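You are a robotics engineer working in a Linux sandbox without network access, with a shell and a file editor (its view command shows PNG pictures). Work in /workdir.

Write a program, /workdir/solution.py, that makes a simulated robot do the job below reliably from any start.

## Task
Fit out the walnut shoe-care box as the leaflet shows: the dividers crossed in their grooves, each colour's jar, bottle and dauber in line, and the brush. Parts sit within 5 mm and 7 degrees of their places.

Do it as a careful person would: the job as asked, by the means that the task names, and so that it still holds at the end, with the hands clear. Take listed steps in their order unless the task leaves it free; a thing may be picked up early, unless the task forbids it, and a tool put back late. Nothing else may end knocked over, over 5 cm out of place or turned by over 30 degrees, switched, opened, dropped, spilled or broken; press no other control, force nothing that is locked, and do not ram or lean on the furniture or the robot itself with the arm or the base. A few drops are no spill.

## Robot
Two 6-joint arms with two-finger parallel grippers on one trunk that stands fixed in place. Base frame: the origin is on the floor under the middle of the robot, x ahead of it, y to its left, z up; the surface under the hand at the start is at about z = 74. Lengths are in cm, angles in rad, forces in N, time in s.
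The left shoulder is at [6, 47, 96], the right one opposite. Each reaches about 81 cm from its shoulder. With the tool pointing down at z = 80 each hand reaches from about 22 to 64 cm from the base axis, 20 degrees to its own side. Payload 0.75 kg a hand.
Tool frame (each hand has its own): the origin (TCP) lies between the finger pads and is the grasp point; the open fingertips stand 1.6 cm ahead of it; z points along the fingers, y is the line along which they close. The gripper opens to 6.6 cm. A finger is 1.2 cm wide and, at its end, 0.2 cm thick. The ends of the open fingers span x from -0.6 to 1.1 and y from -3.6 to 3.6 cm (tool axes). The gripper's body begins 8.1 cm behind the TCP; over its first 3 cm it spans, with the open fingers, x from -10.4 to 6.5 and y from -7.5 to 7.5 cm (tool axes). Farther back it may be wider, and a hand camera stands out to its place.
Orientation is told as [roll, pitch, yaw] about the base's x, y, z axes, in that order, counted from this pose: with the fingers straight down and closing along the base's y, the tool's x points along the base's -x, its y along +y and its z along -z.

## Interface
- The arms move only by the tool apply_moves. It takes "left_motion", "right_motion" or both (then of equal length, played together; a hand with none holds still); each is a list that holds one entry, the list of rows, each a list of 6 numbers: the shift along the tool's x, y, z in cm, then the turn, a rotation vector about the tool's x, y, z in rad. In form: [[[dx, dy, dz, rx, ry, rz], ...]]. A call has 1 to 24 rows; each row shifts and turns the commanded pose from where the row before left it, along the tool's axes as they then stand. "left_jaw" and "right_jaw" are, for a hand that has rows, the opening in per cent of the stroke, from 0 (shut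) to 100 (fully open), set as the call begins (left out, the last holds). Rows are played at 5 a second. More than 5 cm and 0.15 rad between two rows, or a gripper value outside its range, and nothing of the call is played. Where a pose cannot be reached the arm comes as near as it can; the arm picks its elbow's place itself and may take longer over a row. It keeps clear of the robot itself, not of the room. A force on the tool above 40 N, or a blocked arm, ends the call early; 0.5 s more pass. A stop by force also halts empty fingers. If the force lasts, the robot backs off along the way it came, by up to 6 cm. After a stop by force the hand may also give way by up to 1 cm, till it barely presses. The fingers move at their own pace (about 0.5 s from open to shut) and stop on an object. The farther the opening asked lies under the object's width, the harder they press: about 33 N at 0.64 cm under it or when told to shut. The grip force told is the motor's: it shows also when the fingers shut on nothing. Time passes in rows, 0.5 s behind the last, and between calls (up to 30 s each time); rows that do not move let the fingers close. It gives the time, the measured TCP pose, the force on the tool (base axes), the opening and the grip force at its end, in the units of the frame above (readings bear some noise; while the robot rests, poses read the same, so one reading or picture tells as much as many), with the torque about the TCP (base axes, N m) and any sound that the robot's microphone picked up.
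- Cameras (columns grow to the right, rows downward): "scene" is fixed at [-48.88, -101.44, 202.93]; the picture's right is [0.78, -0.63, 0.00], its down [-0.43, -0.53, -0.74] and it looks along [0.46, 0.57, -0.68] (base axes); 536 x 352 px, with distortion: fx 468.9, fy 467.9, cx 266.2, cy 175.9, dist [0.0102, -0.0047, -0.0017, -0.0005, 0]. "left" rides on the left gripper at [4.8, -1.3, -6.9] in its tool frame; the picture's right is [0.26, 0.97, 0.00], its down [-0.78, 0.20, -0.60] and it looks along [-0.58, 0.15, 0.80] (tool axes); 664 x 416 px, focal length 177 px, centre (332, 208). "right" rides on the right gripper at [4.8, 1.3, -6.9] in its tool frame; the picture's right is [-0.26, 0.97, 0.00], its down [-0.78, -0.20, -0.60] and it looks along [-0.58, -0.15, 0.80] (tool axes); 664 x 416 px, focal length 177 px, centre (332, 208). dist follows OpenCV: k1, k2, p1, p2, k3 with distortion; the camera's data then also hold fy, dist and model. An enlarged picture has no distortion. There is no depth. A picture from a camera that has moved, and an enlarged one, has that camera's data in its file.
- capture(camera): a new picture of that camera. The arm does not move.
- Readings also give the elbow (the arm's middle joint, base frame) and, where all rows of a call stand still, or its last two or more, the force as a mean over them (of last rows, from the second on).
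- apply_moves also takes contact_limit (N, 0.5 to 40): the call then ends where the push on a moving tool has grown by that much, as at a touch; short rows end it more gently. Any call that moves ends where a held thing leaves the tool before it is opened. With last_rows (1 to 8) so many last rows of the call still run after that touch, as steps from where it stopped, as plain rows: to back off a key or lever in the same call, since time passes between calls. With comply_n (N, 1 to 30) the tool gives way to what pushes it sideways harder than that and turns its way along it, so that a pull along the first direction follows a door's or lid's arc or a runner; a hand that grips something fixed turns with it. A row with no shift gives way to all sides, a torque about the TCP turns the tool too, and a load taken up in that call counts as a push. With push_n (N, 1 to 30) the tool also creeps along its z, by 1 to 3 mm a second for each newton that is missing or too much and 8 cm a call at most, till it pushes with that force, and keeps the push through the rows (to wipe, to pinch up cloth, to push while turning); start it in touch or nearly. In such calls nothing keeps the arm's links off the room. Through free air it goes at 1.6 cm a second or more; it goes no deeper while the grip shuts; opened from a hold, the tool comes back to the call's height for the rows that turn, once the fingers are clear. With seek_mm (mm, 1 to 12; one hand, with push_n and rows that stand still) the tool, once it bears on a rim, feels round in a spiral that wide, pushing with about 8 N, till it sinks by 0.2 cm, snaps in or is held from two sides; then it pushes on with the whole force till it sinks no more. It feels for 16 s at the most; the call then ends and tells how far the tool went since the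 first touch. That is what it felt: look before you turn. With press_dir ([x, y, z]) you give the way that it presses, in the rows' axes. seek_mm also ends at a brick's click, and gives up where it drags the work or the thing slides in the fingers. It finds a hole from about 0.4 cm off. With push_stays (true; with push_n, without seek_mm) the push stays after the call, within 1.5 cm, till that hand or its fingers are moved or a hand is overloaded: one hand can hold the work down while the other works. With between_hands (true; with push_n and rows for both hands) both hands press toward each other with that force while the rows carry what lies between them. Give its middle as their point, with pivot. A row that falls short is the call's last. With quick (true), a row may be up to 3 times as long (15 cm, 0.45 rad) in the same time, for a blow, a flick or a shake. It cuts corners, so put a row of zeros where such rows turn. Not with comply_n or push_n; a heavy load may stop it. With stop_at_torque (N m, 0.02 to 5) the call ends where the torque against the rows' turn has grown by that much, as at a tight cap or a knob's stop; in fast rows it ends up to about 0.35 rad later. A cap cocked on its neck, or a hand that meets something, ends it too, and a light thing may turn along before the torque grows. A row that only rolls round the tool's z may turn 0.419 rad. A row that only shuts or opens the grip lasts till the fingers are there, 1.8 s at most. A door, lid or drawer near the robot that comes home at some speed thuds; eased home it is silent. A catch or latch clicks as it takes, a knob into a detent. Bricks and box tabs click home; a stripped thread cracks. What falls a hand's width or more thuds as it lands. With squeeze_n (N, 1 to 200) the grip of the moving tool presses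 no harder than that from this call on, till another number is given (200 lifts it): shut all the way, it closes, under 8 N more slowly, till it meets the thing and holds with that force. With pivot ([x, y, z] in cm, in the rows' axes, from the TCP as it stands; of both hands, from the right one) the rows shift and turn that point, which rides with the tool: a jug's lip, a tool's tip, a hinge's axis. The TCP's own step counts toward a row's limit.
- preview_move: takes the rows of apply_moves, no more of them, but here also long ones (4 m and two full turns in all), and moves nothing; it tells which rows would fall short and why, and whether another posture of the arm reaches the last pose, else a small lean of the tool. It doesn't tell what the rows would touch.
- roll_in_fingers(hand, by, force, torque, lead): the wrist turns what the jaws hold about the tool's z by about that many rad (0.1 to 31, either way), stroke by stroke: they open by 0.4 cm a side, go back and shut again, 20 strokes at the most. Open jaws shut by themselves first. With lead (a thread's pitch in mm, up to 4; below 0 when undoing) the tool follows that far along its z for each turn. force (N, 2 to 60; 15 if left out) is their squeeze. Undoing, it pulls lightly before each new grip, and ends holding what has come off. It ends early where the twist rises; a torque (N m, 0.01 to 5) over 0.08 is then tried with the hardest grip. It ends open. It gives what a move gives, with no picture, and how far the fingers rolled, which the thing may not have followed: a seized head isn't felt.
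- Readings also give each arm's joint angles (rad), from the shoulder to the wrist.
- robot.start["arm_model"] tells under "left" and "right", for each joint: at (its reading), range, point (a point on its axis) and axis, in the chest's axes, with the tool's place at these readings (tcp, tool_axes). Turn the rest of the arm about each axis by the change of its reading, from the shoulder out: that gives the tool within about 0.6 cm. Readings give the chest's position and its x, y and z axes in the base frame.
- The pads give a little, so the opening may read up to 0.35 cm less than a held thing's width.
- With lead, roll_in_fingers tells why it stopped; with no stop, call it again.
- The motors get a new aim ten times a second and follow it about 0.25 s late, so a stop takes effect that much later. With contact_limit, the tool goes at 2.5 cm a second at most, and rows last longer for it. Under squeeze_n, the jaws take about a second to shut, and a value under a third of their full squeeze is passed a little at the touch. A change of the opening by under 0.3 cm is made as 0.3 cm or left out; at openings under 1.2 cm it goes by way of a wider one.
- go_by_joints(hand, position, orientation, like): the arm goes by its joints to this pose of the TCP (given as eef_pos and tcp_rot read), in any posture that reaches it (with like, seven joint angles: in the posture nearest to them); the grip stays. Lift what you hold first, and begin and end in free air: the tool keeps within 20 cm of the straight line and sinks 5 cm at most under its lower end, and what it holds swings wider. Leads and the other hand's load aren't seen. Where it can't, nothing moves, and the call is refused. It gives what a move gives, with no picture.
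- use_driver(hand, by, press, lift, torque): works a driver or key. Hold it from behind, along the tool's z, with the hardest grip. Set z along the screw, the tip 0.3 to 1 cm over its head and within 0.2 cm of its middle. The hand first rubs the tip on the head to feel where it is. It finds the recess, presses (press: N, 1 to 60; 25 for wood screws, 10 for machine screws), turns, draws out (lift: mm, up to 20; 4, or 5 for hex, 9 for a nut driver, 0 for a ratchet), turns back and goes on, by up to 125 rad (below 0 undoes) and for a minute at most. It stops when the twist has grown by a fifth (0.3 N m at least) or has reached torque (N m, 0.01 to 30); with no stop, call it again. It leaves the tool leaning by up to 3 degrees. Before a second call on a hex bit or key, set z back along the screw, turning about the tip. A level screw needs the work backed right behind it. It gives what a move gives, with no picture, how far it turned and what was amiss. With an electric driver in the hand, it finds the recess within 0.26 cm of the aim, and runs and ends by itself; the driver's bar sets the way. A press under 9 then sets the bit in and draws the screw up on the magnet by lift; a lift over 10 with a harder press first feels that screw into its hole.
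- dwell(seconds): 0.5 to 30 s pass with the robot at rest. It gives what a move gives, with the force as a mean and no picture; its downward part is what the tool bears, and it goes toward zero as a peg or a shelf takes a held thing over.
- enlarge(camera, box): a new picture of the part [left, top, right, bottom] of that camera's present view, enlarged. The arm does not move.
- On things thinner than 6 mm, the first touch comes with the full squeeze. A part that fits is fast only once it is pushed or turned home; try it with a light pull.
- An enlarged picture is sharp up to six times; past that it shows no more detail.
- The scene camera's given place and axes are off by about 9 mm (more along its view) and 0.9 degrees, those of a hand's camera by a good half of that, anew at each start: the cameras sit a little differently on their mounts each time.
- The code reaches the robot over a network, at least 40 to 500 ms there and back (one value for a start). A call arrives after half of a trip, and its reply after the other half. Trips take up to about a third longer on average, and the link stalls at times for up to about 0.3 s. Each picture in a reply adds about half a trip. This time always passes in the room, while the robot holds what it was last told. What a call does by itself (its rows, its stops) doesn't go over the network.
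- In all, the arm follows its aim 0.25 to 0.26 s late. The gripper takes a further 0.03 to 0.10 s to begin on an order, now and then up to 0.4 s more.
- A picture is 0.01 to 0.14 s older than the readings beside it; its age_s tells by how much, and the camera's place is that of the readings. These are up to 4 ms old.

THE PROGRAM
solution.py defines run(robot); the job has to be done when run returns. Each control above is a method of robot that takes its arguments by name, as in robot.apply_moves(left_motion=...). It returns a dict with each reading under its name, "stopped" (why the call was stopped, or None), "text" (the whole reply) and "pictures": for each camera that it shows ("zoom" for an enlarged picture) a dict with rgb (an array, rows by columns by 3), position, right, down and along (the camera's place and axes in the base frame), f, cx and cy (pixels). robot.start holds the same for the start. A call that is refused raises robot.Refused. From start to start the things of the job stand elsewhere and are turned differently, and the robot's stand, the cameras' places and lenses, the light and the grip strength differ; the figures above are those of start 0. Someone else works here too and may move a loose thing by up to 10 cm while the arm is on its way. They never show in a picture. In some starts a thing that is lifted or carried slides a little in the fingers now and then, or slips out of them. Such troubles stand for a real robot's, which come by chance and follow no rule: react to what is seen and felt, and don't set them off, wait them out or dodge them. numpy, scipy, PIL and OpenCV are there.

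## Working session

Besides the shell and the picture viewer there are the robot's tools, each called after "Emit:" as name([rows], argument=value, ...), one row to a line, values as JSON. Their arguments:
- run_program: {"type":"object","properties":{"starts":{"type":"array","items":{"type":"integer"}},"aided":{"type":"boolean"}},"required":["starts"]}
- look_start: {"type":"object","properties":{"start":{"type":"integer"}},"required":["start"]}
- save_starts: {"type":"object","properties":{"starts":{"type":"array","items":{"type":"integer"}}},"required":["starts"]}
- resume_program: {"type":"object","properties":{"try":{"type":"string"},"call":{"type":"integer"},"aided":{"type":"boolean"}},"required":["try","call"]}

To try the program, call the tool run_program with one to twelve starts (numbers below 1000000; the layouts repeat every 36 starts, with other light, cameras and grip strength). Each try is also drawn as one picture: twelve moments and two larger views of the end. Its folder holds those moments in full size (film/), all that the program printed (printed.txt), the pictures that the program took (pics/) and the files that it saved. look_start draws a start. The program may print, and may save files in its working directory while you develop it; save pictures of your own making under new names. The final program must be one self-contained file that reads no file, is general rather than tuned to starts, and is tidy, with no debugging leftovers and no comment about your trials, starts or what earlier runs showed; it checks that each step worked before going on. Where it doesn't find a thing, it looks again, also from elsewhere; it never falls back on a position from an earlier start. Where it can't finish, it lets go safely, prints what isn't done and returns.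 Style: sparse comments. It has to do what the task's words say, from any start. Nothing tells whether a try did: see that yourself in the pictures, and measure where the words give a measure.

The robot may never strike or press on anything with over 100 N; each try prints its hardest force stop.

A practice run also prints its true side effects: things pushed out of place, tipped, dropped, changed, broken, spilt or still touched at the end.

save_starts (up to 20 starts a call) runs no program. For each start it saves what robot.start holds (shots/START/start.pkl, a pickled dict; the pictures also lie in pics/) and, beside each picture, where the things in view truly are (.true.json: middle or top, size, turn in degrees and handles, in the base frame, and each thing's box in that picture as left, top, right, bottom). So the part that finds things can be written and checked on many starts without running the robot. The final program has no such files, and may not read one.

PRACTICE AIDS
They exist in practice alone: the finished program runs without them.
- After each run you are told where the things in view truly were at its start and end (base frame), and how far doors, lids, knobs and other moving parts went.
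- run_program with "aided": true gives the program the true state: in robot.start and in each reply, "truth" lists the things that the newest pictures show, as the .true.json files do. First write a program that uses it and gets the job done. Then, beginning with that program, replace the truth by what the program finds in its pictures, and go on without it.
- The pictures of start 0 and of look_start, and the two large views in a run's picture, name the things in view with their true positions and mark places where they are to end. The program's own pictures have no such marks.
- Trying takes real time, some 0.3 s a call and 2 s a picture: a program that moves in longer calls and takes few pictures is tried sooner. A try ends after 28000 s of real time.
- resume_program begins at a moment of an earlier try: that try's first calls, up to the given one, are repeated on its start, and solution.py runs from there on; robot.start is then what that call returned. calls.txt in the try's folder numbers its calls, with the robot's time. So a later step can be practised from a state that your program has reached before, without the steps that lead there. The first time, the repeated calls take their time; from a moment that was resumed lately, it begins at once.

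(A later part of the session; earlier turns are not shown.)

```bash
cd /workdir; cat final.sh; cat dev/judge.py; wc -l src/*; cat src/a_geometry.py src/b_shapes.py src/c_vision.py
```

```text
#!/bin/sh
# builds the final solution: no debugging lines
cd /workdir && cat src/*.py | grep -v '# dbg$' > solution.py && printf '\n\ndef run(robot):\n    Job(robot).run()\n' >> solution.py && python3 -c "import ast;ast.parse(open('solution.py').read())" && wc -l solution.py
"""Summary of runs: mishaps from the log, and (aided) the truth at the end."""
import sys,glob,re,pickle,numpy as np
SEATS={'long divider':[(-1.1,2.75,2.7)],'short divider':[(-1.1,y,2.7) for y in (8.55,2.75,-3.05)],'buffing brush':[(0,-11.85,3.5)]}
for c,y in zip(('black','brown','red','blue'),(11.45,5.65,-0.15,-5.95)):
    SEATS[c+' polish jar']=[(-4,y,3.65)]; SEATS[c+' tint bottle']=[(1.8,y,5.2)]; SEATS[c+' dauber']=[(6.2,y,6.2)]
def key(d): return [int(x) for x in re.findall(r'\d+',d)]
for d in sorted(sum([glob.glob('/workdir/runs/'+a) for a in sys.argv[1:]],[]),key=key):
    L=open(d+'/log.txt').read().splitlines()
    print('==',d.split('/')[-1],'|',([""]+[l for l in L if l.strip()])[-1][:100])
    for i,l in enumerate(L):
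        if re.search('MISHAP|STOP|MISSING|UNSEATED|Error',l) or (l.startswith('   find') and i>60 and not re.search(r' 1 \d',l)): print('   ',i+1,l.strip()[:130])
    if not glob.glob(d+"/rec.pkl"): continue
    R=pickle.load(open(d+'/rec.pkl','rb')); last={}
    for n,k,r in R['calls']:
        for t in r.get('truth',[]): last[t['name']]=t
    if last:
        b=last['walnut shoe-care box']; a=np.radians(b['yaw']+90); out=[]
        for n,S in SEATS.items():
            if n in last:
                v=np.array(last[n]['centre'])-[*b['centre'][:2],74]; v=np.array([v[0]*np.cos(a)+v[1]*np.sin(a),-v[0]*np.sin(a)+v[1]*np.cos(a),v[2]])
                e=min(np.linalg.norm(v-s) for s in S); out.append((round(e,2),n,last[n]['tilt']))
        print('    worst',[(float(e),n,t) for e,n,t in sorted(out)[-2:]],'max tilt',max(t for e,n,t in out),len(out))
   107 src/a_geometry.py
   260 src/b_shapes.py
   221 src/c_vision.py
   265 src/d_arm.py
   317 src/e_world.py
   332 src/f_bench.py
   205 src/g_plan.py
   344 src/h_job.py
  2051 total
"""Fits out the shoe-care box: dividers, jars, bottles, daubers, brush. Lengths in cm."""
import collections
import functools
import itertools
import math

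import cv2
import numpy as np
from scipy.spatial.transform import Rotation

TABLE = 74.0
UP = np.array([0.0, 0.0, 1.0])
DOWN_TOOL = np.diag([-1.0, 1.0, -1.0])
HANDS = ("left", "right")
RNG = np.random.default_rng(0)


# ---------------------------------------------------------------- geometry

def unit(v):
    v = np.asarray(v, float)
    return v / np.maximum(np.linalg.norm(v, axis=-1, keepdims=True), 1e-12)


def turn(w):
    return Rotation.from_rotvec(w).as_matrix()


def turn_of(R):
    return Rotation.from_matrix(R).as_rotvec()


def pose(p=(0, 0, 0), R=None):
    T = np.eye(4)
    T[:3, 3] = p
    if R is not None:
        T[:3, :3] = R
    return T


def planar(x, y, z, yaw):
    return pose((x, y, z), turn([0, 0, yaw]))


def inv(T):
    out = np.zeros_like(T)
    Rt = np.swapaxes(T[..., :3, :3], -1, -2)
    out[..., :3, :3] = Rt
    out[..., :3, 3] = -(Rt @ T[..., :3, 3:])[..., 0]
    out[..., 3, 3] = 1
    return out


def carry(T, X):
    return np.asarray(X, float) @ np.swapaxes(T[..., :3, :3], -1, -2) + (T[..., None, :3, 3] if T.ndim > 2 else T[:3, 3])


def shifted(T, d):
    out = T.copy()
    out[..., :3, 3] += d
    return out


def backed(T, d):
    return T @ pose((0, 0, -d))


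def about(point, w, shift=(0, 0, 0)):
    R = turn(w)
    return pose(np.asarray(point) - R @ point + shift, R)


def gap(A, B):
    """Shift and turn, in base axes, that lead from pose A to pose B."""
    return np.r_[B[:3, 3] - A[:3, 3], turn_of(B[:3, :3] @ A[:3, :3].T)]


def between(A, B, t):
    d = gap(A, B) * t
    return pose(A[:3, 3] + d[:3], turn(d[3:]) @ A[:3, :3])


def heading(v):
    return math.atan2(v[1], v[0])


def tool_pose(p, azimuth, lean=0.0, roll=0.0):
    return pose(p, turn([0, 0, azimuth]) @ turn([0, -lean, 0]) @ DOWN_TOOL @ turn([0, 0, roll]))


class Freedom:
    """Small motions about a centre that a pose is unsure by: shift and turn, one standard deviation a column."""

    def __init__(self, centre, basis):
        self.centre, self.basis = np.asarray(centre, float), basis

    def motion(self, a):
        d = self.basis @ a
        return about(self.centre, d[3:], d[:3])

    def flow(self, X):
        return np.cross(self.basis[3:].T[None], (X - self.centre)[:, None]) + self.basis[:3].T[None]


def loose(centre, shifts, turns, axes=np.eye(3)):
    sizes = np.r_[np.broadcast_to(shifts, 3), np.broadcast_to(turns, 3)]
    return Freedom(centre, (np.kron(np.eye(2), axes) * sizes)[:, sizes > 0])


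# ---------------------------------------------------------------- shapes

COLOURS = ("black", "brown", "red", "blue")
MATERIALS = ("walnut", "felt", "pine", "beech", "white", "finger") + COLOURS + tuple(c + " labelled" for c in COLOURS)


class Shape:
    """Sampled edges for the fitting, and blocks and cylinders for hiding and for clearance."""

    def __init__(self):
        self.rows, self.cones = [], []
        self.blocks, self.cylinders = [], []
        self.table = None

    def bounds(self):
        solids = self.blocks + [((-r, -r, z0), (r, r, z1)) for r, z0, z1 in self.cylinders]
        return np.array([np.min(solids, (0, 1)), np.max(solids, (0, 1))])

    def centre(self):
        return self.bounds.mean(0)

    def extent(self):
        return self.bounds[1] - self.centre

    def edge(self, P, Q, na, nb, material, step=0.35, concave=False):
        P, Q, na, nb = np.array(P, float), np.array(Q, float), unit(na), unit(nb)
        n = max(1, round(np.linalg.norm(Q - P) / step))
        sign = 1 if concave else -1
        sa, sb = sign * unit(nb - na * (na @ nb)), sign * unit(na - nb * (na @ nb))
        for t in (np.arange(n) + 0.5) / n:
            self.rows.append(np.r_[P + t * (Q - P), na, nb, sa, sb, MATERIALS.index(material)])

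    def rim(self, outline, level, normal, material, axes=np.eye(3), step=0.35):
        """Edges between a flat face and its walls; the solid lies left of the outline."""
        for P, Q in zip(outline, outline[1:] + outline[:1]):
            out = np.array([Q[1] - P[1], P[0] - Q[0], 0])
            self.edge(axes @ (*P, level), axes @ (*Q, level), axes @ (0, 0, normal), axes @ out, material, step)

    def corners(self, outline, lo, hi, material, axes=np.eye(3), step=0.35):
        for O, P, Q in zip(outline[-1:] + outline[:-1], outline, outline[1:] + outline[:1]):
            na, nb = np.array([P[1] - O[1], O[0] - P[0], 0]), np.array([Q[1] - P[1], P[0] - Q[0], 0])
            if np.cross(na, nb)[2] > 0:
                self.edge(axes @ (*P, lo), axes @ (*P, hi), axes @ na, axes @ nb, material, step)

    def lathe(self, profile, materials):
        """A turned body from (radius, height) points, listed from the foot to the top."""
        flat = [unit([z1 - z0, r0 - r1]) for (r0, z0), (r1, z1) in zip(profile, profile[1:])]
        for i, material in enumerate(materials):
            (r0, z0), (r1, z1) = profile[i:i + 2]
            if material is None:
                continue
            if abs(z1 - z0) > 0.25:
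                self.cones.append((r0, z0, r1, z1, MATERIALS.index(material)))
            if i and flat[i - 1][0] * flat[i][1] - flat[i - 1][1] * flat[i][0] > 0.1:
                for a in np.linspace(0, 2 * np.pi, int(12 + 14 * r0), endpoint=False):
                    e = np.array([math.cos(a), math.sin(a), 0])
                    na, nb = (e * n[0] + UP * n[1] for n in flat[i - 1:i + 1])
                    self.edge(e * r0 + UP * z0, e * r0 + UP * z0, na, nb, material)

    def edges(self, eye, up):
        """Points, tangents, inward directions and materials of the edges that show from the eye."""
        if self.table is None:
            self.table = np.array(self.rows)
        X, na, nb, sa, sb = (self.table[:, i:i + 3] for i in range(0, 15, 3))
        sight = unit(eye - X)
        fa, fb = (na * sight).sum(1) > 0.02, (nb * sight).sum(1) > 0.02
        lit = (na - nb) @ up
        use_a = fa & (~fb | (lit > 0.55))
        use_b = fb & (~fa | (lit < -0.55))
        keep = use_a | use_b
        inward = np.where(use_a[:, None], sa, sb)
        parts = [np.c_[X, unit(np.cross(na, nb)), inward, self.table[:, 15]][keep]]
        reach, facing = max(math.hypot(eye[0], eye[1]), 1e-6), heading(eye)
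        for r0, z0, r1, z1, material in self.cones:
            slope = (r1 - r0) / (z1 - z0)
            cos = (r0 + slope * (eye[2] - z0)) / reach
            if abs(cos) >= 1:
                continue
            n = max(2, round((z1 - z0) / 0.25))
            z = z0 + (z1 - z0) * (np.arange(n) + 0.5) / n
            for a in (facing + math.acos(cos), facing - math.acos(cos)):
                e = np.array([math.cos(a), math.sin(a), 0])
                rest = np.tile(np.r_[unit(e * slope + UP), -e, material], (n, 1))
                parts.append(np.c_[np.outer(r0 + slope * (z - z0), e) + np.outer(z, UP), rest])
        E = np.concatenate(parts)
        return E[~self.hides(E[:, :3], eye, -0.03)]

    def hides(self, X, eye, grow=0.0):
        d = eye - X
        d = np.where(np.abs(d) < 1e-9, 1e-9, d)
        hidden = np.zeros(len(X), bool)
        for lo, hi in self.blocks:
            t0, t1 = (np.subtract(lo, grow) - X) / d, (np.add(hi, grow) - X) / d
            near, far = np.minimum(t0, t1).max(1), np.maximum(t0, t1).min(1)
            hidden |= (near < far) & (far > 0) & (near < 1)
        for r, z0, z1 in self.cylinders:
            a, b = (d[:, :2] ** 2).sum(1), (d[:, :2] * X[:, :2]).sum(1)
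            root = np.sqrt(np.maximum(b * b - a * ((X[:, :2] ** 2).sum(1) - (r + grow) ** 2), 0))
            t0, t1 = (z0 - grow - X[:, 2]) / d[:, 2], (z1 + grow - X[:, 2]) / d[:, 2]
            near = np.maximum((-b - root) / a, np.minimum(t0, t1))
            far = np.minimum((-b + root) / a, np.maximum(t0, t1))
            hidden |= (near < far) & (far > 0) & (near < 1)
        return hidden

    def distance(self, X):
        best = np.full(X.shape[:-1], 99.0)
        for lo, hi in self.blocks:
            d = np.maximum(np.subtract(lo, X), X - hi)
            best = np.minimum(best, np.linalg.norm(np.maximum(d, 0), axis=-1) + np.minimum(d.max(-1), 0))
        if self.cylinders:
            radius = np.hypot(X[..., 0], X[..., 1])
            for r, z0, z1 in self.cylinders:
                a, b = radius - r, np.maximum(z0 - X[..., 2], X[..., 2] - z1)
                best = np.minimum(best, np.hypot(np.maximum(a, 0), np.maximum(b, 0)) + np.minimum(np.maximum(a, b), 0))
        return best


def rectangle(x0, x1, y0, y1):
    return [(x0, y0), (x1, y0), (x1, y1), (x0, y1)]


# The box's frame: x towards the rail with the holes, y away from the brush bay, z from the table.
RIM, FLOOR = 4.4, 1.0
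COLUMNS = (11.45, 5.65, -0.15, -5.95)
GROOVES = (8.55, 2.75, -3.05)
CROSS = (-1.1, 2.75)
JAR_ROW, BOTTLE_ROW, HOLE_ROW, BAY = -4.0, 1.8, 6.2, -11.85


def box_shape():
    s = Shape()
    outer, bay = rectangle(-7.6, 7.6, -15.05, 15.05), rectangle(-7.0, 7.0, -14.25, -9.45)
    g, x = 0.36, CROSS[0]
    well = [(-6.6, -8.55), (x - g, -8.55), (x - g, -8.95), (x + g, -8.95), (x + g, -8.55), (4.4, -8.55)]
    for y in GROOVES[::-1]:
        well += [(4.4, y - g), (4.8, y - g), (4.8, y + g), (4.4, y + g)]
    well += [(4.4, 14.05), (x + g, 14.05), (x + g, 14.45), (x - g, 14.45), (x - g, 14.05), (-6.6, 14.05)]
    for y in GROOVES:
        well += [(-6.6, y + g), (-7.0, y + g), (-7.0, y - g), (-6.6, y - g)]
    holes = [[(HOLE_ROW + 0.66 * math.cos(a), y - 0.66 * math.sin(a)) for a in np.arange(16) * np.pi / 8] for y in COLUMNS]
    for outline in [outer, well[::-1], bay[::-1]] + holes:
        s.rim(outline, RIM, 1, "walnut", step=0.3)
    s.corners(outer, 1.0, RIM, "walnut")
    for outline in (rectangle(-6.6, 4.4, -8.55, 14.05), rectangle(-7.0, 4.4, -14.25, -9.45)):
        for P, Q in zip(outline, outline[1:] + outline[:1]):
            s.edge((*P, 1.06), (*Q, 1.06), UP, (P[1] - Q[1], Q[0] - P[0], 0), "felt", 0.4, concave=True)
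    s.blocks = [((-7.6, -15.05, 0), (7.6, 15.05, FLOOR)), ((-7.6, -15.05, 0), (7.6, -14.25, RIM)),
                ((-7.6, -15.05, 0), (-7.0, 15.05, RIM)), ((7.0, -15.05, 0), (7.6, 15.05, RIM)),
                ((-7.0, 14.45, 0), (7.0, 15.05, RIM)), ((-7.0, -9.45, 0), (7.0, -8.95, RIM)),
                ((4.8, -9.0, 0), (7.0, 14.5, RIM))]
    for y in COLUMNS:
        s.blocks += [((-7.0, y - 2.54, 0), (-6.6, y + 2.54, RIM)), ((4.4, y - 2.54, 0), (4.8, y + 2.54, RIM))]
    for x in (JAR_ROW, BOTTLE_ROW):
        s.blocks += [((x - 2.54, 14.05, 0), (x + 2.54, 14.45, RIM)), ((x - 2.54, -8.95, 0), (x + 2.54, -8.55, RIM))]
    return s


def divider_shape(long):
    s = Shape()
    half = 11.65 if long else 5.85
    outline = [(-half, 0)]
    if not long:
        outline += [(-0.36, 0), (-0.36, 1.75), (0.36, 1.75), (0.36, 0)]
    outline += [(half, 0), (half, 3.4)]
    if long:
        for x in (5.8, 0, -5.8):
            outline += [(x + 0.36, 3.4), (x + 0.36, 1.65), (x - 0.36, 1.65), (x - 0.36, 3.4)]
    outline += [(-half, 3.4)]
    axes = np.array([[1.0, 0, 0], [0, 0, -1], [0, 1, 0]])
    s.rim(outline, 0.3, 1, "pine", axes, 0.25)
    s.rim(outline, -0.3, -1, "pine", axes, 0.25)
    s.corners(outline, -0.3, 0.3, "pine", axes, 0.1)
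    if long:
        s.blocks = [((-half, -0.3, 0), (half, 0.3, 1.65))]
        s.blocks += [((a, -0.3, 0), (b, 0.3, 3.4)) for a, b in ((-half, -6.16), (-5.44, -0.36), (0.36, 5.44), (6.16, half))]
    else:
        s.blocks = [((-half, -0.3, 1.75), (half, 0.3, 3.4)), ((-half, -0.3, 0), (-0.36, 0.3, 3.4)), ((0.36, -0.3, 0), (half, 0.3, 3.4))]
    return s


def jar_shape(colour):
    s = Shape()
    s.lathe([(0, 0), (2.1, 0), (2.3, 0.25), (2.3, 3.35), (2.05, 3.7), (2.05, 5.3), (0, 5.3)],
            [colour + " labelled"] * 3 + [colour] * 3)
    s.cylinders = [(2.28, 0.2, 3.35), (2.04, 0, 5.3)]
    return s


def bottle_shape(colour):
    s = Shape()
    s.lathe([(0, 0), (2.05, 0), (2.25, 0.25), (2.25, 5.0), (1.75, 5.85), (1.15, 6.35), (1.15, 8.4), (0, 8.4)],
            [colour + " labelled"] * 3 + [colour] * 2 + ["white"] * 2)
    s.cylinders = [(2.23, 0.2, 5.0), (1.73, 0, 5.85), (1.14, 0, 8.4)]
    return s


def dauber_shape(colour):
    s = Shape()
    s.lathe([(0, 0), (0.55, 0), (0.55, 7.3), (0.62, 8.1), (1.08, 8.9), (1.08, 9.7), (0.7, 10.4), (0, 10.4)],
            [colour, colour, None, colour, colour, colour, colour])
    s.cylinders = [(0.54, 0, 10.4), (1.06, 8.9, 9.7), (0.69, 8.3, 10.4)]
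    return s


def brush_shape():
    s = Shape()
    outline = [(cx + 1.4 * math.cos(a), cy + 1.4 * math.sin(a))
               for k, (cx, cy) in enumerate(((5.0, 0.55), (-5.0, 0.55), (-5.0, -0.55), (5.0, -0.55)))
               for a in (k + np.arange(4) / 3) * np.pi / 2]
    s.rim(outline, 4.9, 1, "beech")
    s.rim(outline, 3.1, -1, "beech")
    s.corners(outline, 3.1, 4.9, "beech")
    s.blocks = [((-5.0, -1.94, 3.1), (5.0, 1.94, 4.9)), ((-6.38, -0.55, 3.1), (6.38, 0.55, 4.9)), ((-5.9, -1.5, 0), (5.9, 1.5, 4.9))]
    return s


# The fingers' middle lies beside the TCP by PAD along the tool's x; their ends are TIP ahead of it.
PAD, TIP = 0.25, 1.6


def finger_shape(side, opening):
    s = Shape()
    ring = [[np.array([PAD + x, side * (opening / 2 + y), TIP - d]) for x, y in
             ((0.5 + 0.227 * d, 0.02 + 0.088 * d), (0.5 + 0.227 * d, 0.1 + 0.389 * d),
              (-0.5 - 0.326 * d, 0.1 + 0.389 * d), (-0.5 - 0.326 * d, 0.02 + 0.088 * d))] for d in (0, 3)]
    normals = [unit(side * np.cross(ring[1][i] - ring[0][i], ring[0][(i + 1) % 4] - ring[0][i])) for i in range(4)]
    for i in range(4):
        s.edge(ring[0][i], ring[1][i], normals[i - 1], normals[i], "finger", 0.15)
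        s.edge(ring[0][i], ring[0][(i + 1) % 4], normals[i], UP, "finger", 0.06)
    return s


def finger_hull(side, opening):
    points = [(PAD + sx * w, side * (opening / 2 + y), z) for sx in (-1, 1)
              for w, ys, z in ((0.6, (-0.07, 0.2), TIP + 0.08), (2.3, (0.3, 2.75), -3.5), (2.5, (0.3, 3.3), -5.0)) for y in ys]
    return np.array(points + [(1.0, side * (opening / 2 + 9), -6.0), (-3.0, side * (opening / 2 + 0.3), -8.0)])


def gripper_shape():
    s = Shape()
    s.blocks = [((-10.4, -7.5, -28), (6.8, 7.5, -6)), ((-2.3, -5, -6), (2.6, 5, -2)), ((-1.4, -2.8, -2), (1.7, 2.8, TIP))]
    return s


def gripper_balls(side, opening):
    """Rows of x, y, z and radius in the tool's frame."""
    balls = [(4.9, -1.3 * side, -7.9, 1.9), (3.5, -1.0 * side, -10.0, 1.6), (-5, 0, -10.8, 2.8), (-8, 0, -10.8, 2.8),
             (0, 0, -9.6, 2.6), (0, 0, -14, 4), (0, 0, -19, 4), (-5, 0, -15, 3)]
    for sign in (1, -1):
        balls += [(0, sign * (opening / 2 + 2.6), -6, 2.3), (0, sign * 5.2, -9.6, 2.6)]
        for d in (0.05, 0.8, 1.7, 2.8, 4.0, 5.2):
            r = 0.05 + 0.15 * d
            for x in np.linspace(r - 0.5 - 0.326 * d, 0.5 + 0.227 * d - r, 2 if d < 1 else 3):
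                balls.append((PAD + x, sign * (opening / 2 + 0.06 + 0.239 * d), TIP - d, r))
    return np.array(balls)


# ---------------------------------------------------------------- pictures and fitting

TABLE_COLOUR = np.array([135.0, 145.0, 152.0])
# Shades of each material beside a table of the colour above, the first two as lit from the top, and the leeway of their hue.
SHADES = {
    "walnut": ([(116, 94, 85), (90, 72, 64), (60, 46, 38), (37, 29, 21), (27, 20, 12)], 0.075),
    "felt": ([(45, 71, 56), (36, 58, 45), (24, 42, 31)], 0.08),
    "pine": ([(235, 219, 185), (195, 177, 143), (132, 113, 85), (100, 82, 57), (78, 61, 39)], 0.055),
    "beech": ([(217, 175, 117), (184, 145, 94), (129, 98, 60), (85, 62, 36)], 0.055),
    "red": ([(157, 64, 72), (142, 47, 55), (110, 35, 40), (78, 20, 22), (80, 38, 33), (58, 28, 30)], 0.1),
    "brown": ([(154, 107, 81), (140, 89, 57), (112, 70, 42), (78, 48, 26), (55, 40, 30)], 0.07),
    "blue": ([(72, 96, 170), (53, 77, 149), (38, 57, 112), (24, 37, 74), (42, 44, 62)], 0.09),
    "black": ([(68, 72, 78), (51, 52, 56), (30, 31, 32), (15, 13, 12), (38, 33, 26)], 0.06),
    "dark": ([(48, 48, 50), (30, 31, 32), (15, 13, 12), (41, 33, 22), (56, 47, 35)], 0.07),
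    "brass": ([(210, 190, 110), (164, 139, 68), (120, 92, 34), (99, 68, 19)], 0.09),
    "white": ([(241, 252, 261), (210, 222, 230), (155, 158, 161), (120, 121, 121)], 0.045),
    "label": ([(160, 160, 157), (126, 125, 121), (98, 96, 92)], 0.03),
    "table": ([(140, 150, 157), (118, 127, 133), (92, 98, 102)], 0.04),
    "finger": ([(38, 39, 41), (20, 21, 22), (8, 8, 8)], 0.12),
}


def hue_space(rgb):
    c = np.log(np.asarray(rgb, np.float32) + 20)
    return np.stack([c[..., 0] - c[..., 1], c[..., 2] - c[..., 1], c.mean(-1)], -1)


HUE_LOW, HUE_STEP, HUE_BINS = np.float32([-0.9, -0.9, 3.0]), np.float32([0.0125, 0.0125, 0.07]), (170, 140, 42)


@functools.lru_cache(None)
def palette(material):
    """How much each bin of the hue space looks like a material, from 0 to 255."""
    if material.endswith(" labelled"):
        return np.maximum(palette(material.split()[0]), palette("label"))
    shades, leeway = SHADES[material.split()[0]]
    shades, range_ = (shades[:2], 0.16) if material.endswith(" top") else (shades, 0.22)
    axes = np.ix_(*[low + step * np.arange(n) for low, step, n in zip(HUE_LOW, HUE_STEP, HUE_BINS)])
    distances = (sum(np.float32((axis - s) / w) ** 2 for axis, s, w in zip(axes, shade, (leeway, leeway, range_))) for shade in hue_space(shades))
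    return np.uint8(255.5 / (1 + (functools.reduce(np.minimum, distances) / 4) ** 2)).ravel()


def sample(image, uv):
    uv = np.ascontiguousarray(uv, np.float32)
    flat = uv.reshape(-1, 2)
    padded = np.zeros((-(-len(flat) // 512) * 512, 2), np.float32)
    padded[:len(flat)] = flat
    out = cv2.remap(image, padded.reshape(-1, 512, 2), None, cv2.INTER_LINEAR, borderMode=cv2.BORDER_CONSTANT)
    return out.reshape(-1, *image.shape[2:])[:len(flat)].reshape(uv.shape[:-1] + image.shape[2:])


def table_colour(rgb, free, leeway):
    """The commonest greyish colour of a picture."""
    pixels = cv2.blur(rgb, (3, 3))[::3, ::3][free[::3, ::3] > 0]
    d = hue_space(pixels) - hue_space(TABLE_COLOUR)
    fair = (np.abs(d[:, :2]).max(1) < leeway) & (np.abs(d[:, 2]) < 0.5)
    if fair.sum() < 300:
        return None
    pixels, d = pixels[fair], d[fair] / (0.025, 0.025, 0.15)
    seeds = d[::max(1, len(d) // 150)]
    weights = np.exp(-0.5 * ((d[None, ::4] - seeds[:, None]) ** 2).sum(-1))
    best = weights[weights.sum(1).argmax()]
    return best @ pixels[::4] / best.sum()


class View:
    """A picture, colour-balanced, with the camera's pose and the parts that the fingers leave free."""

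    def __init__(self, picture, camera, gain, covers=()):
        self.camera, self.f = camera, picture["f"]
        self.centre = np.array([picture["cx"], picture["cy"]]) - 0.5
        rgb = picture["rgb"][:int(self.centre[1] + 0.85 * self.f) + 3]
        self.rgb = cv2.GaussianBlur(rgb.astype(np.float32), (0, 0), 0.6) * np.float32(gain)
        self.free = np.zeros(rgb.shape[:2], np.uint8)
        self.free[3:-3, 3:-3] = 255
        for points in covers:
            local = self.local(points)
            local[:, 2] = np.maximum(local[:, 2], 0.3)
            hull = cv2.convexHull((self.centre + self.f * local[:, :2] / local[:, 2:]).astype(np.int32))
            cv2.fillConvexPoly(self.free, hull, 0)

    @property
    def eye(self):
        return self.camera[:3, 3]

    def local(self, X):
        return (X - self.eye) @ self.camera[:3, :3]

    def project(self, X):
        c = self.local(X)
        return np.where(c[..., 2:] > 0.5, self.centre + self.f * c[..., :2] / np.maximum(c[..., 2:], 0.5), -1e4)

    def sees(self, X):
        return sample(self.free, self.project(X)) > 252

    def bins(self):
        bins = np.rint((hue_space(self.rgb) - HUE_LOW) / HUE_STEP).astype(np.int32)
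        return np.ravel_multi_index(np.moveaxis(bins, -1, 0), HUE_BINS, mode="clip").astype(np.int32)

    def likeness(self, material):
        return palette(material).take(self.bins)


class Edges:
    """The model's edges in one view, with the picture's evidence along each edge point's normal."""

    def __init__(self, view, shape, T, freedom, reach, blockers, most):
        E = shape.edges(carry(inv(T), view.eye), T[2, :3])
        X = carry(T, E[:, :3])
        keep = view.sees(X)
        for other, where in blockers:
            back = inv(where)
            keep &= ~other.hides(carry(back, X), carry(back, view.eye), -0.02)
        keep = np.flatnonzero(keep)
        keep = keep[np.linspace(0, len(keep) - 1, min(most, len(keep))).astype(int)]
        E, X = E[keep], X[keep]
        self.count = len(X)
        if not self.count:
            return
        uv = view.project(X)
        along = unit(view.project(X + 0.01 * E[:, 3:6] @ T[:3, :3].T) - uv)
        normal = along[:, ::-1] * (1, -1)
        inward = view.project(X + 0.01 * E[:, 6:9] @ T[:3, :3].T) - uv
        normal *= np.where((normal * inward).sum(1) > 0, -1, 1)[:, None]
        moved = view.project(X[:, None] + 0.01 * freedom.flow(X))
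        self.slope = ((moved - uv[:, None]) * normal[:, None]).sum(-1) / 0.01
        self.pixel = view.local(X)[:, 2] / view.f
        self.runs = E[:, 3:5] ** 2
        half = int(np.clip(reach * np.percentile(np.linalg.norm(self.slope, axis=1), 90), 4, 90)) + 3
        self.offsets = np.arange(-half, half + 1.0)
        line = uv[:, None] + normal[:, None] * self.offsets[:, None]
        profile = sum(sample(view.rgb, line + along[:, None] * k) for k in (-1.2, 0, 1.2)) / 3
        step = np.linalg.norm(np.roll(profile, -1, 1) - np.roll(profile, 1, 1), axis=2)
        before, after = np.roll(step, 1, 1), np.roll(step, -1, 1)
        peak = (step > before) & (step >= after) & (np.roll(sample(view.free, line), -1, 1) > 252)
        peak[:, :2] = peak[:, -2:] = False
        self.exact = self.offsets + 0.5 * (before - after) / np.minimum(before - 2 * step + after, -1e-6) * peak
        contrast = (step / (profile.mean(2) + 35)) ** 2
        inside = np.zeros_like(step)
        for m in np.unique(E[:, 9]).astype(int):
            rows = E[:, 9] == m
            inside[rows] = sample(view.likeness(MATERIALS[m]), line[rows]) / 255
        inner, outer = np.maximum(np.roll(inside, 1, 1), np.roll(inside, 2, 1)), np.roll(inside, -2, 1)
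        self.weight = peak * contrast / (contrast + 0.015) * inner * (1 - 0.3 * outer)

    def votes(self, blur):
        spread = np.exp(-0.5 * (np.arange(-int(3 * blur) - 1, int(3 * blur) + 2) / blur) ** 2)
        return np.minimum(cv2.filter2D(self.weight.astype(np.float32), -1, spread[None], borderType=cv2.BORDER_CONSTANT),
                          cv2.dilate(self.weight.astype(np.float32), np.ones((1, 2 * int(2 * blur) + 3))))

    def match(self, a, width):
        d = self.exact - (self.slope @ a)[:, None]
        fit = self.weight * np.exp(-0.5 * (d / width) ** 2)
        k = np.arange(self.count), fit.argmax(1)
        return d[k], fit[k]


class Fit:
    """The score is the share of the edges that were found; weakest is that of those along x or those along y."""

    def __init__(self, motion, information, matches=np.zeros(0), runs=np.zeros((0, 2))):
        self.motion, self.information, self.count = motion, information, len(matches)
        self.score = matches.sum() / max(self.count, 1)
        self.weakest = ((matches @ runs + 10 * self.score) / (runs.sum(0) + 10)).min()


def search(sets, size, samples=1500):
    """Coarse alignment: a shrinking cloud of trial motions votes on the edge evidence."""
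    cloud = RNG.normal(size=(samples, size)) * 1.1
    total = sum(e.count for e in sets)
    for _ in range(7):
        spread = np.linalg.cholesky(np.cov(cloud.T).reshape(size, size) + 1e-8 * np.eye(size))
        score = -0.004 * (cloud ** 2).sum(1)
        for e in sets:
            blur = max(0.9, 0.22 * np.median(np.linalg.norm(e.slope @ spread, axis=1)))
            at = np.clip(np.rint(cloud @ e.slope.T - e.offsets[0]).astype(int), 0, len(e.offsets) - 1)
            score += e.votes(blur)[np.arange(e.count), at].sum(1) / total
        elite = cloud[np.argsort(-score)[:samples // 25]]
        jitter = np.linalg.cholesky(np.cov(elite.T).reshape(size, size) + 1e-8 * np.eye(size))
        cloud = elite[RNG.integers(len(elite), size=samples)] + 0.5 * RNG.normal(size=(samples, size)) @ jitter.T
        cloud[0] = elite[0]
    return cloud[0]


def fit(sights, freedom, blockers=(), coarse=True):
    """Moves the shapes in sights, a list of (view, shape, pose), as one body onto the pictures' edges."""
    size = freedom.basis.shape[1]
    a = np.zeros(size)

    def gather(reach, most):
        D = freedom.motion(a)
        here = Freedom(carry(D, freedom.centre), freedom.basis)
        sets = [Edges(view, shape, D @ T, here, reach, blockers, most) for view, shape, T in sights]
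        return [e for e in sets if e.count]

    for reach in ((3.0, 1.0) if coarse else ()):
        sets = gather(reach, max(60, 260 // len(sights)))
        if sum(e.count for e in sets) < 8:
            return Fit(np.eye(4), np.eye(size))
        for e in sets:
            e.slope *= reach / 3
        a = a + search(sets, size) * reach / 3
    for widths in ((2.5, 2.0, 1.5, 1.5), (1.5, 1.2, 1.0, 1.0)):
        sets = gather(0.3, 900)
        if sum(e.count for e in sets) < 8:
            return Fit(np.eye(4), np.eye(size))
        step = np.zeros(size)
        for width in widths:
            H, g, matches = np.eye(size), -(a + step), []
            for e in sets:
                d, w = e.match(step, width * np.maximum(1, 0.035 / e.pixel)[:, None])
                matches.append(w)
                w = w / (1.0 + (0.05 / e.pixel) ** 2)
                H += e.slope.T @ (e.slope * w[:, None])
                g += e.slope.T @ (w * d)
            step = step + np.linalg.solve(H, g)
        a = a + step
    return Fit(freedom.motion(a), H, np.concatenate(matches), np.concatenate([e.runs for e in sets]))
```

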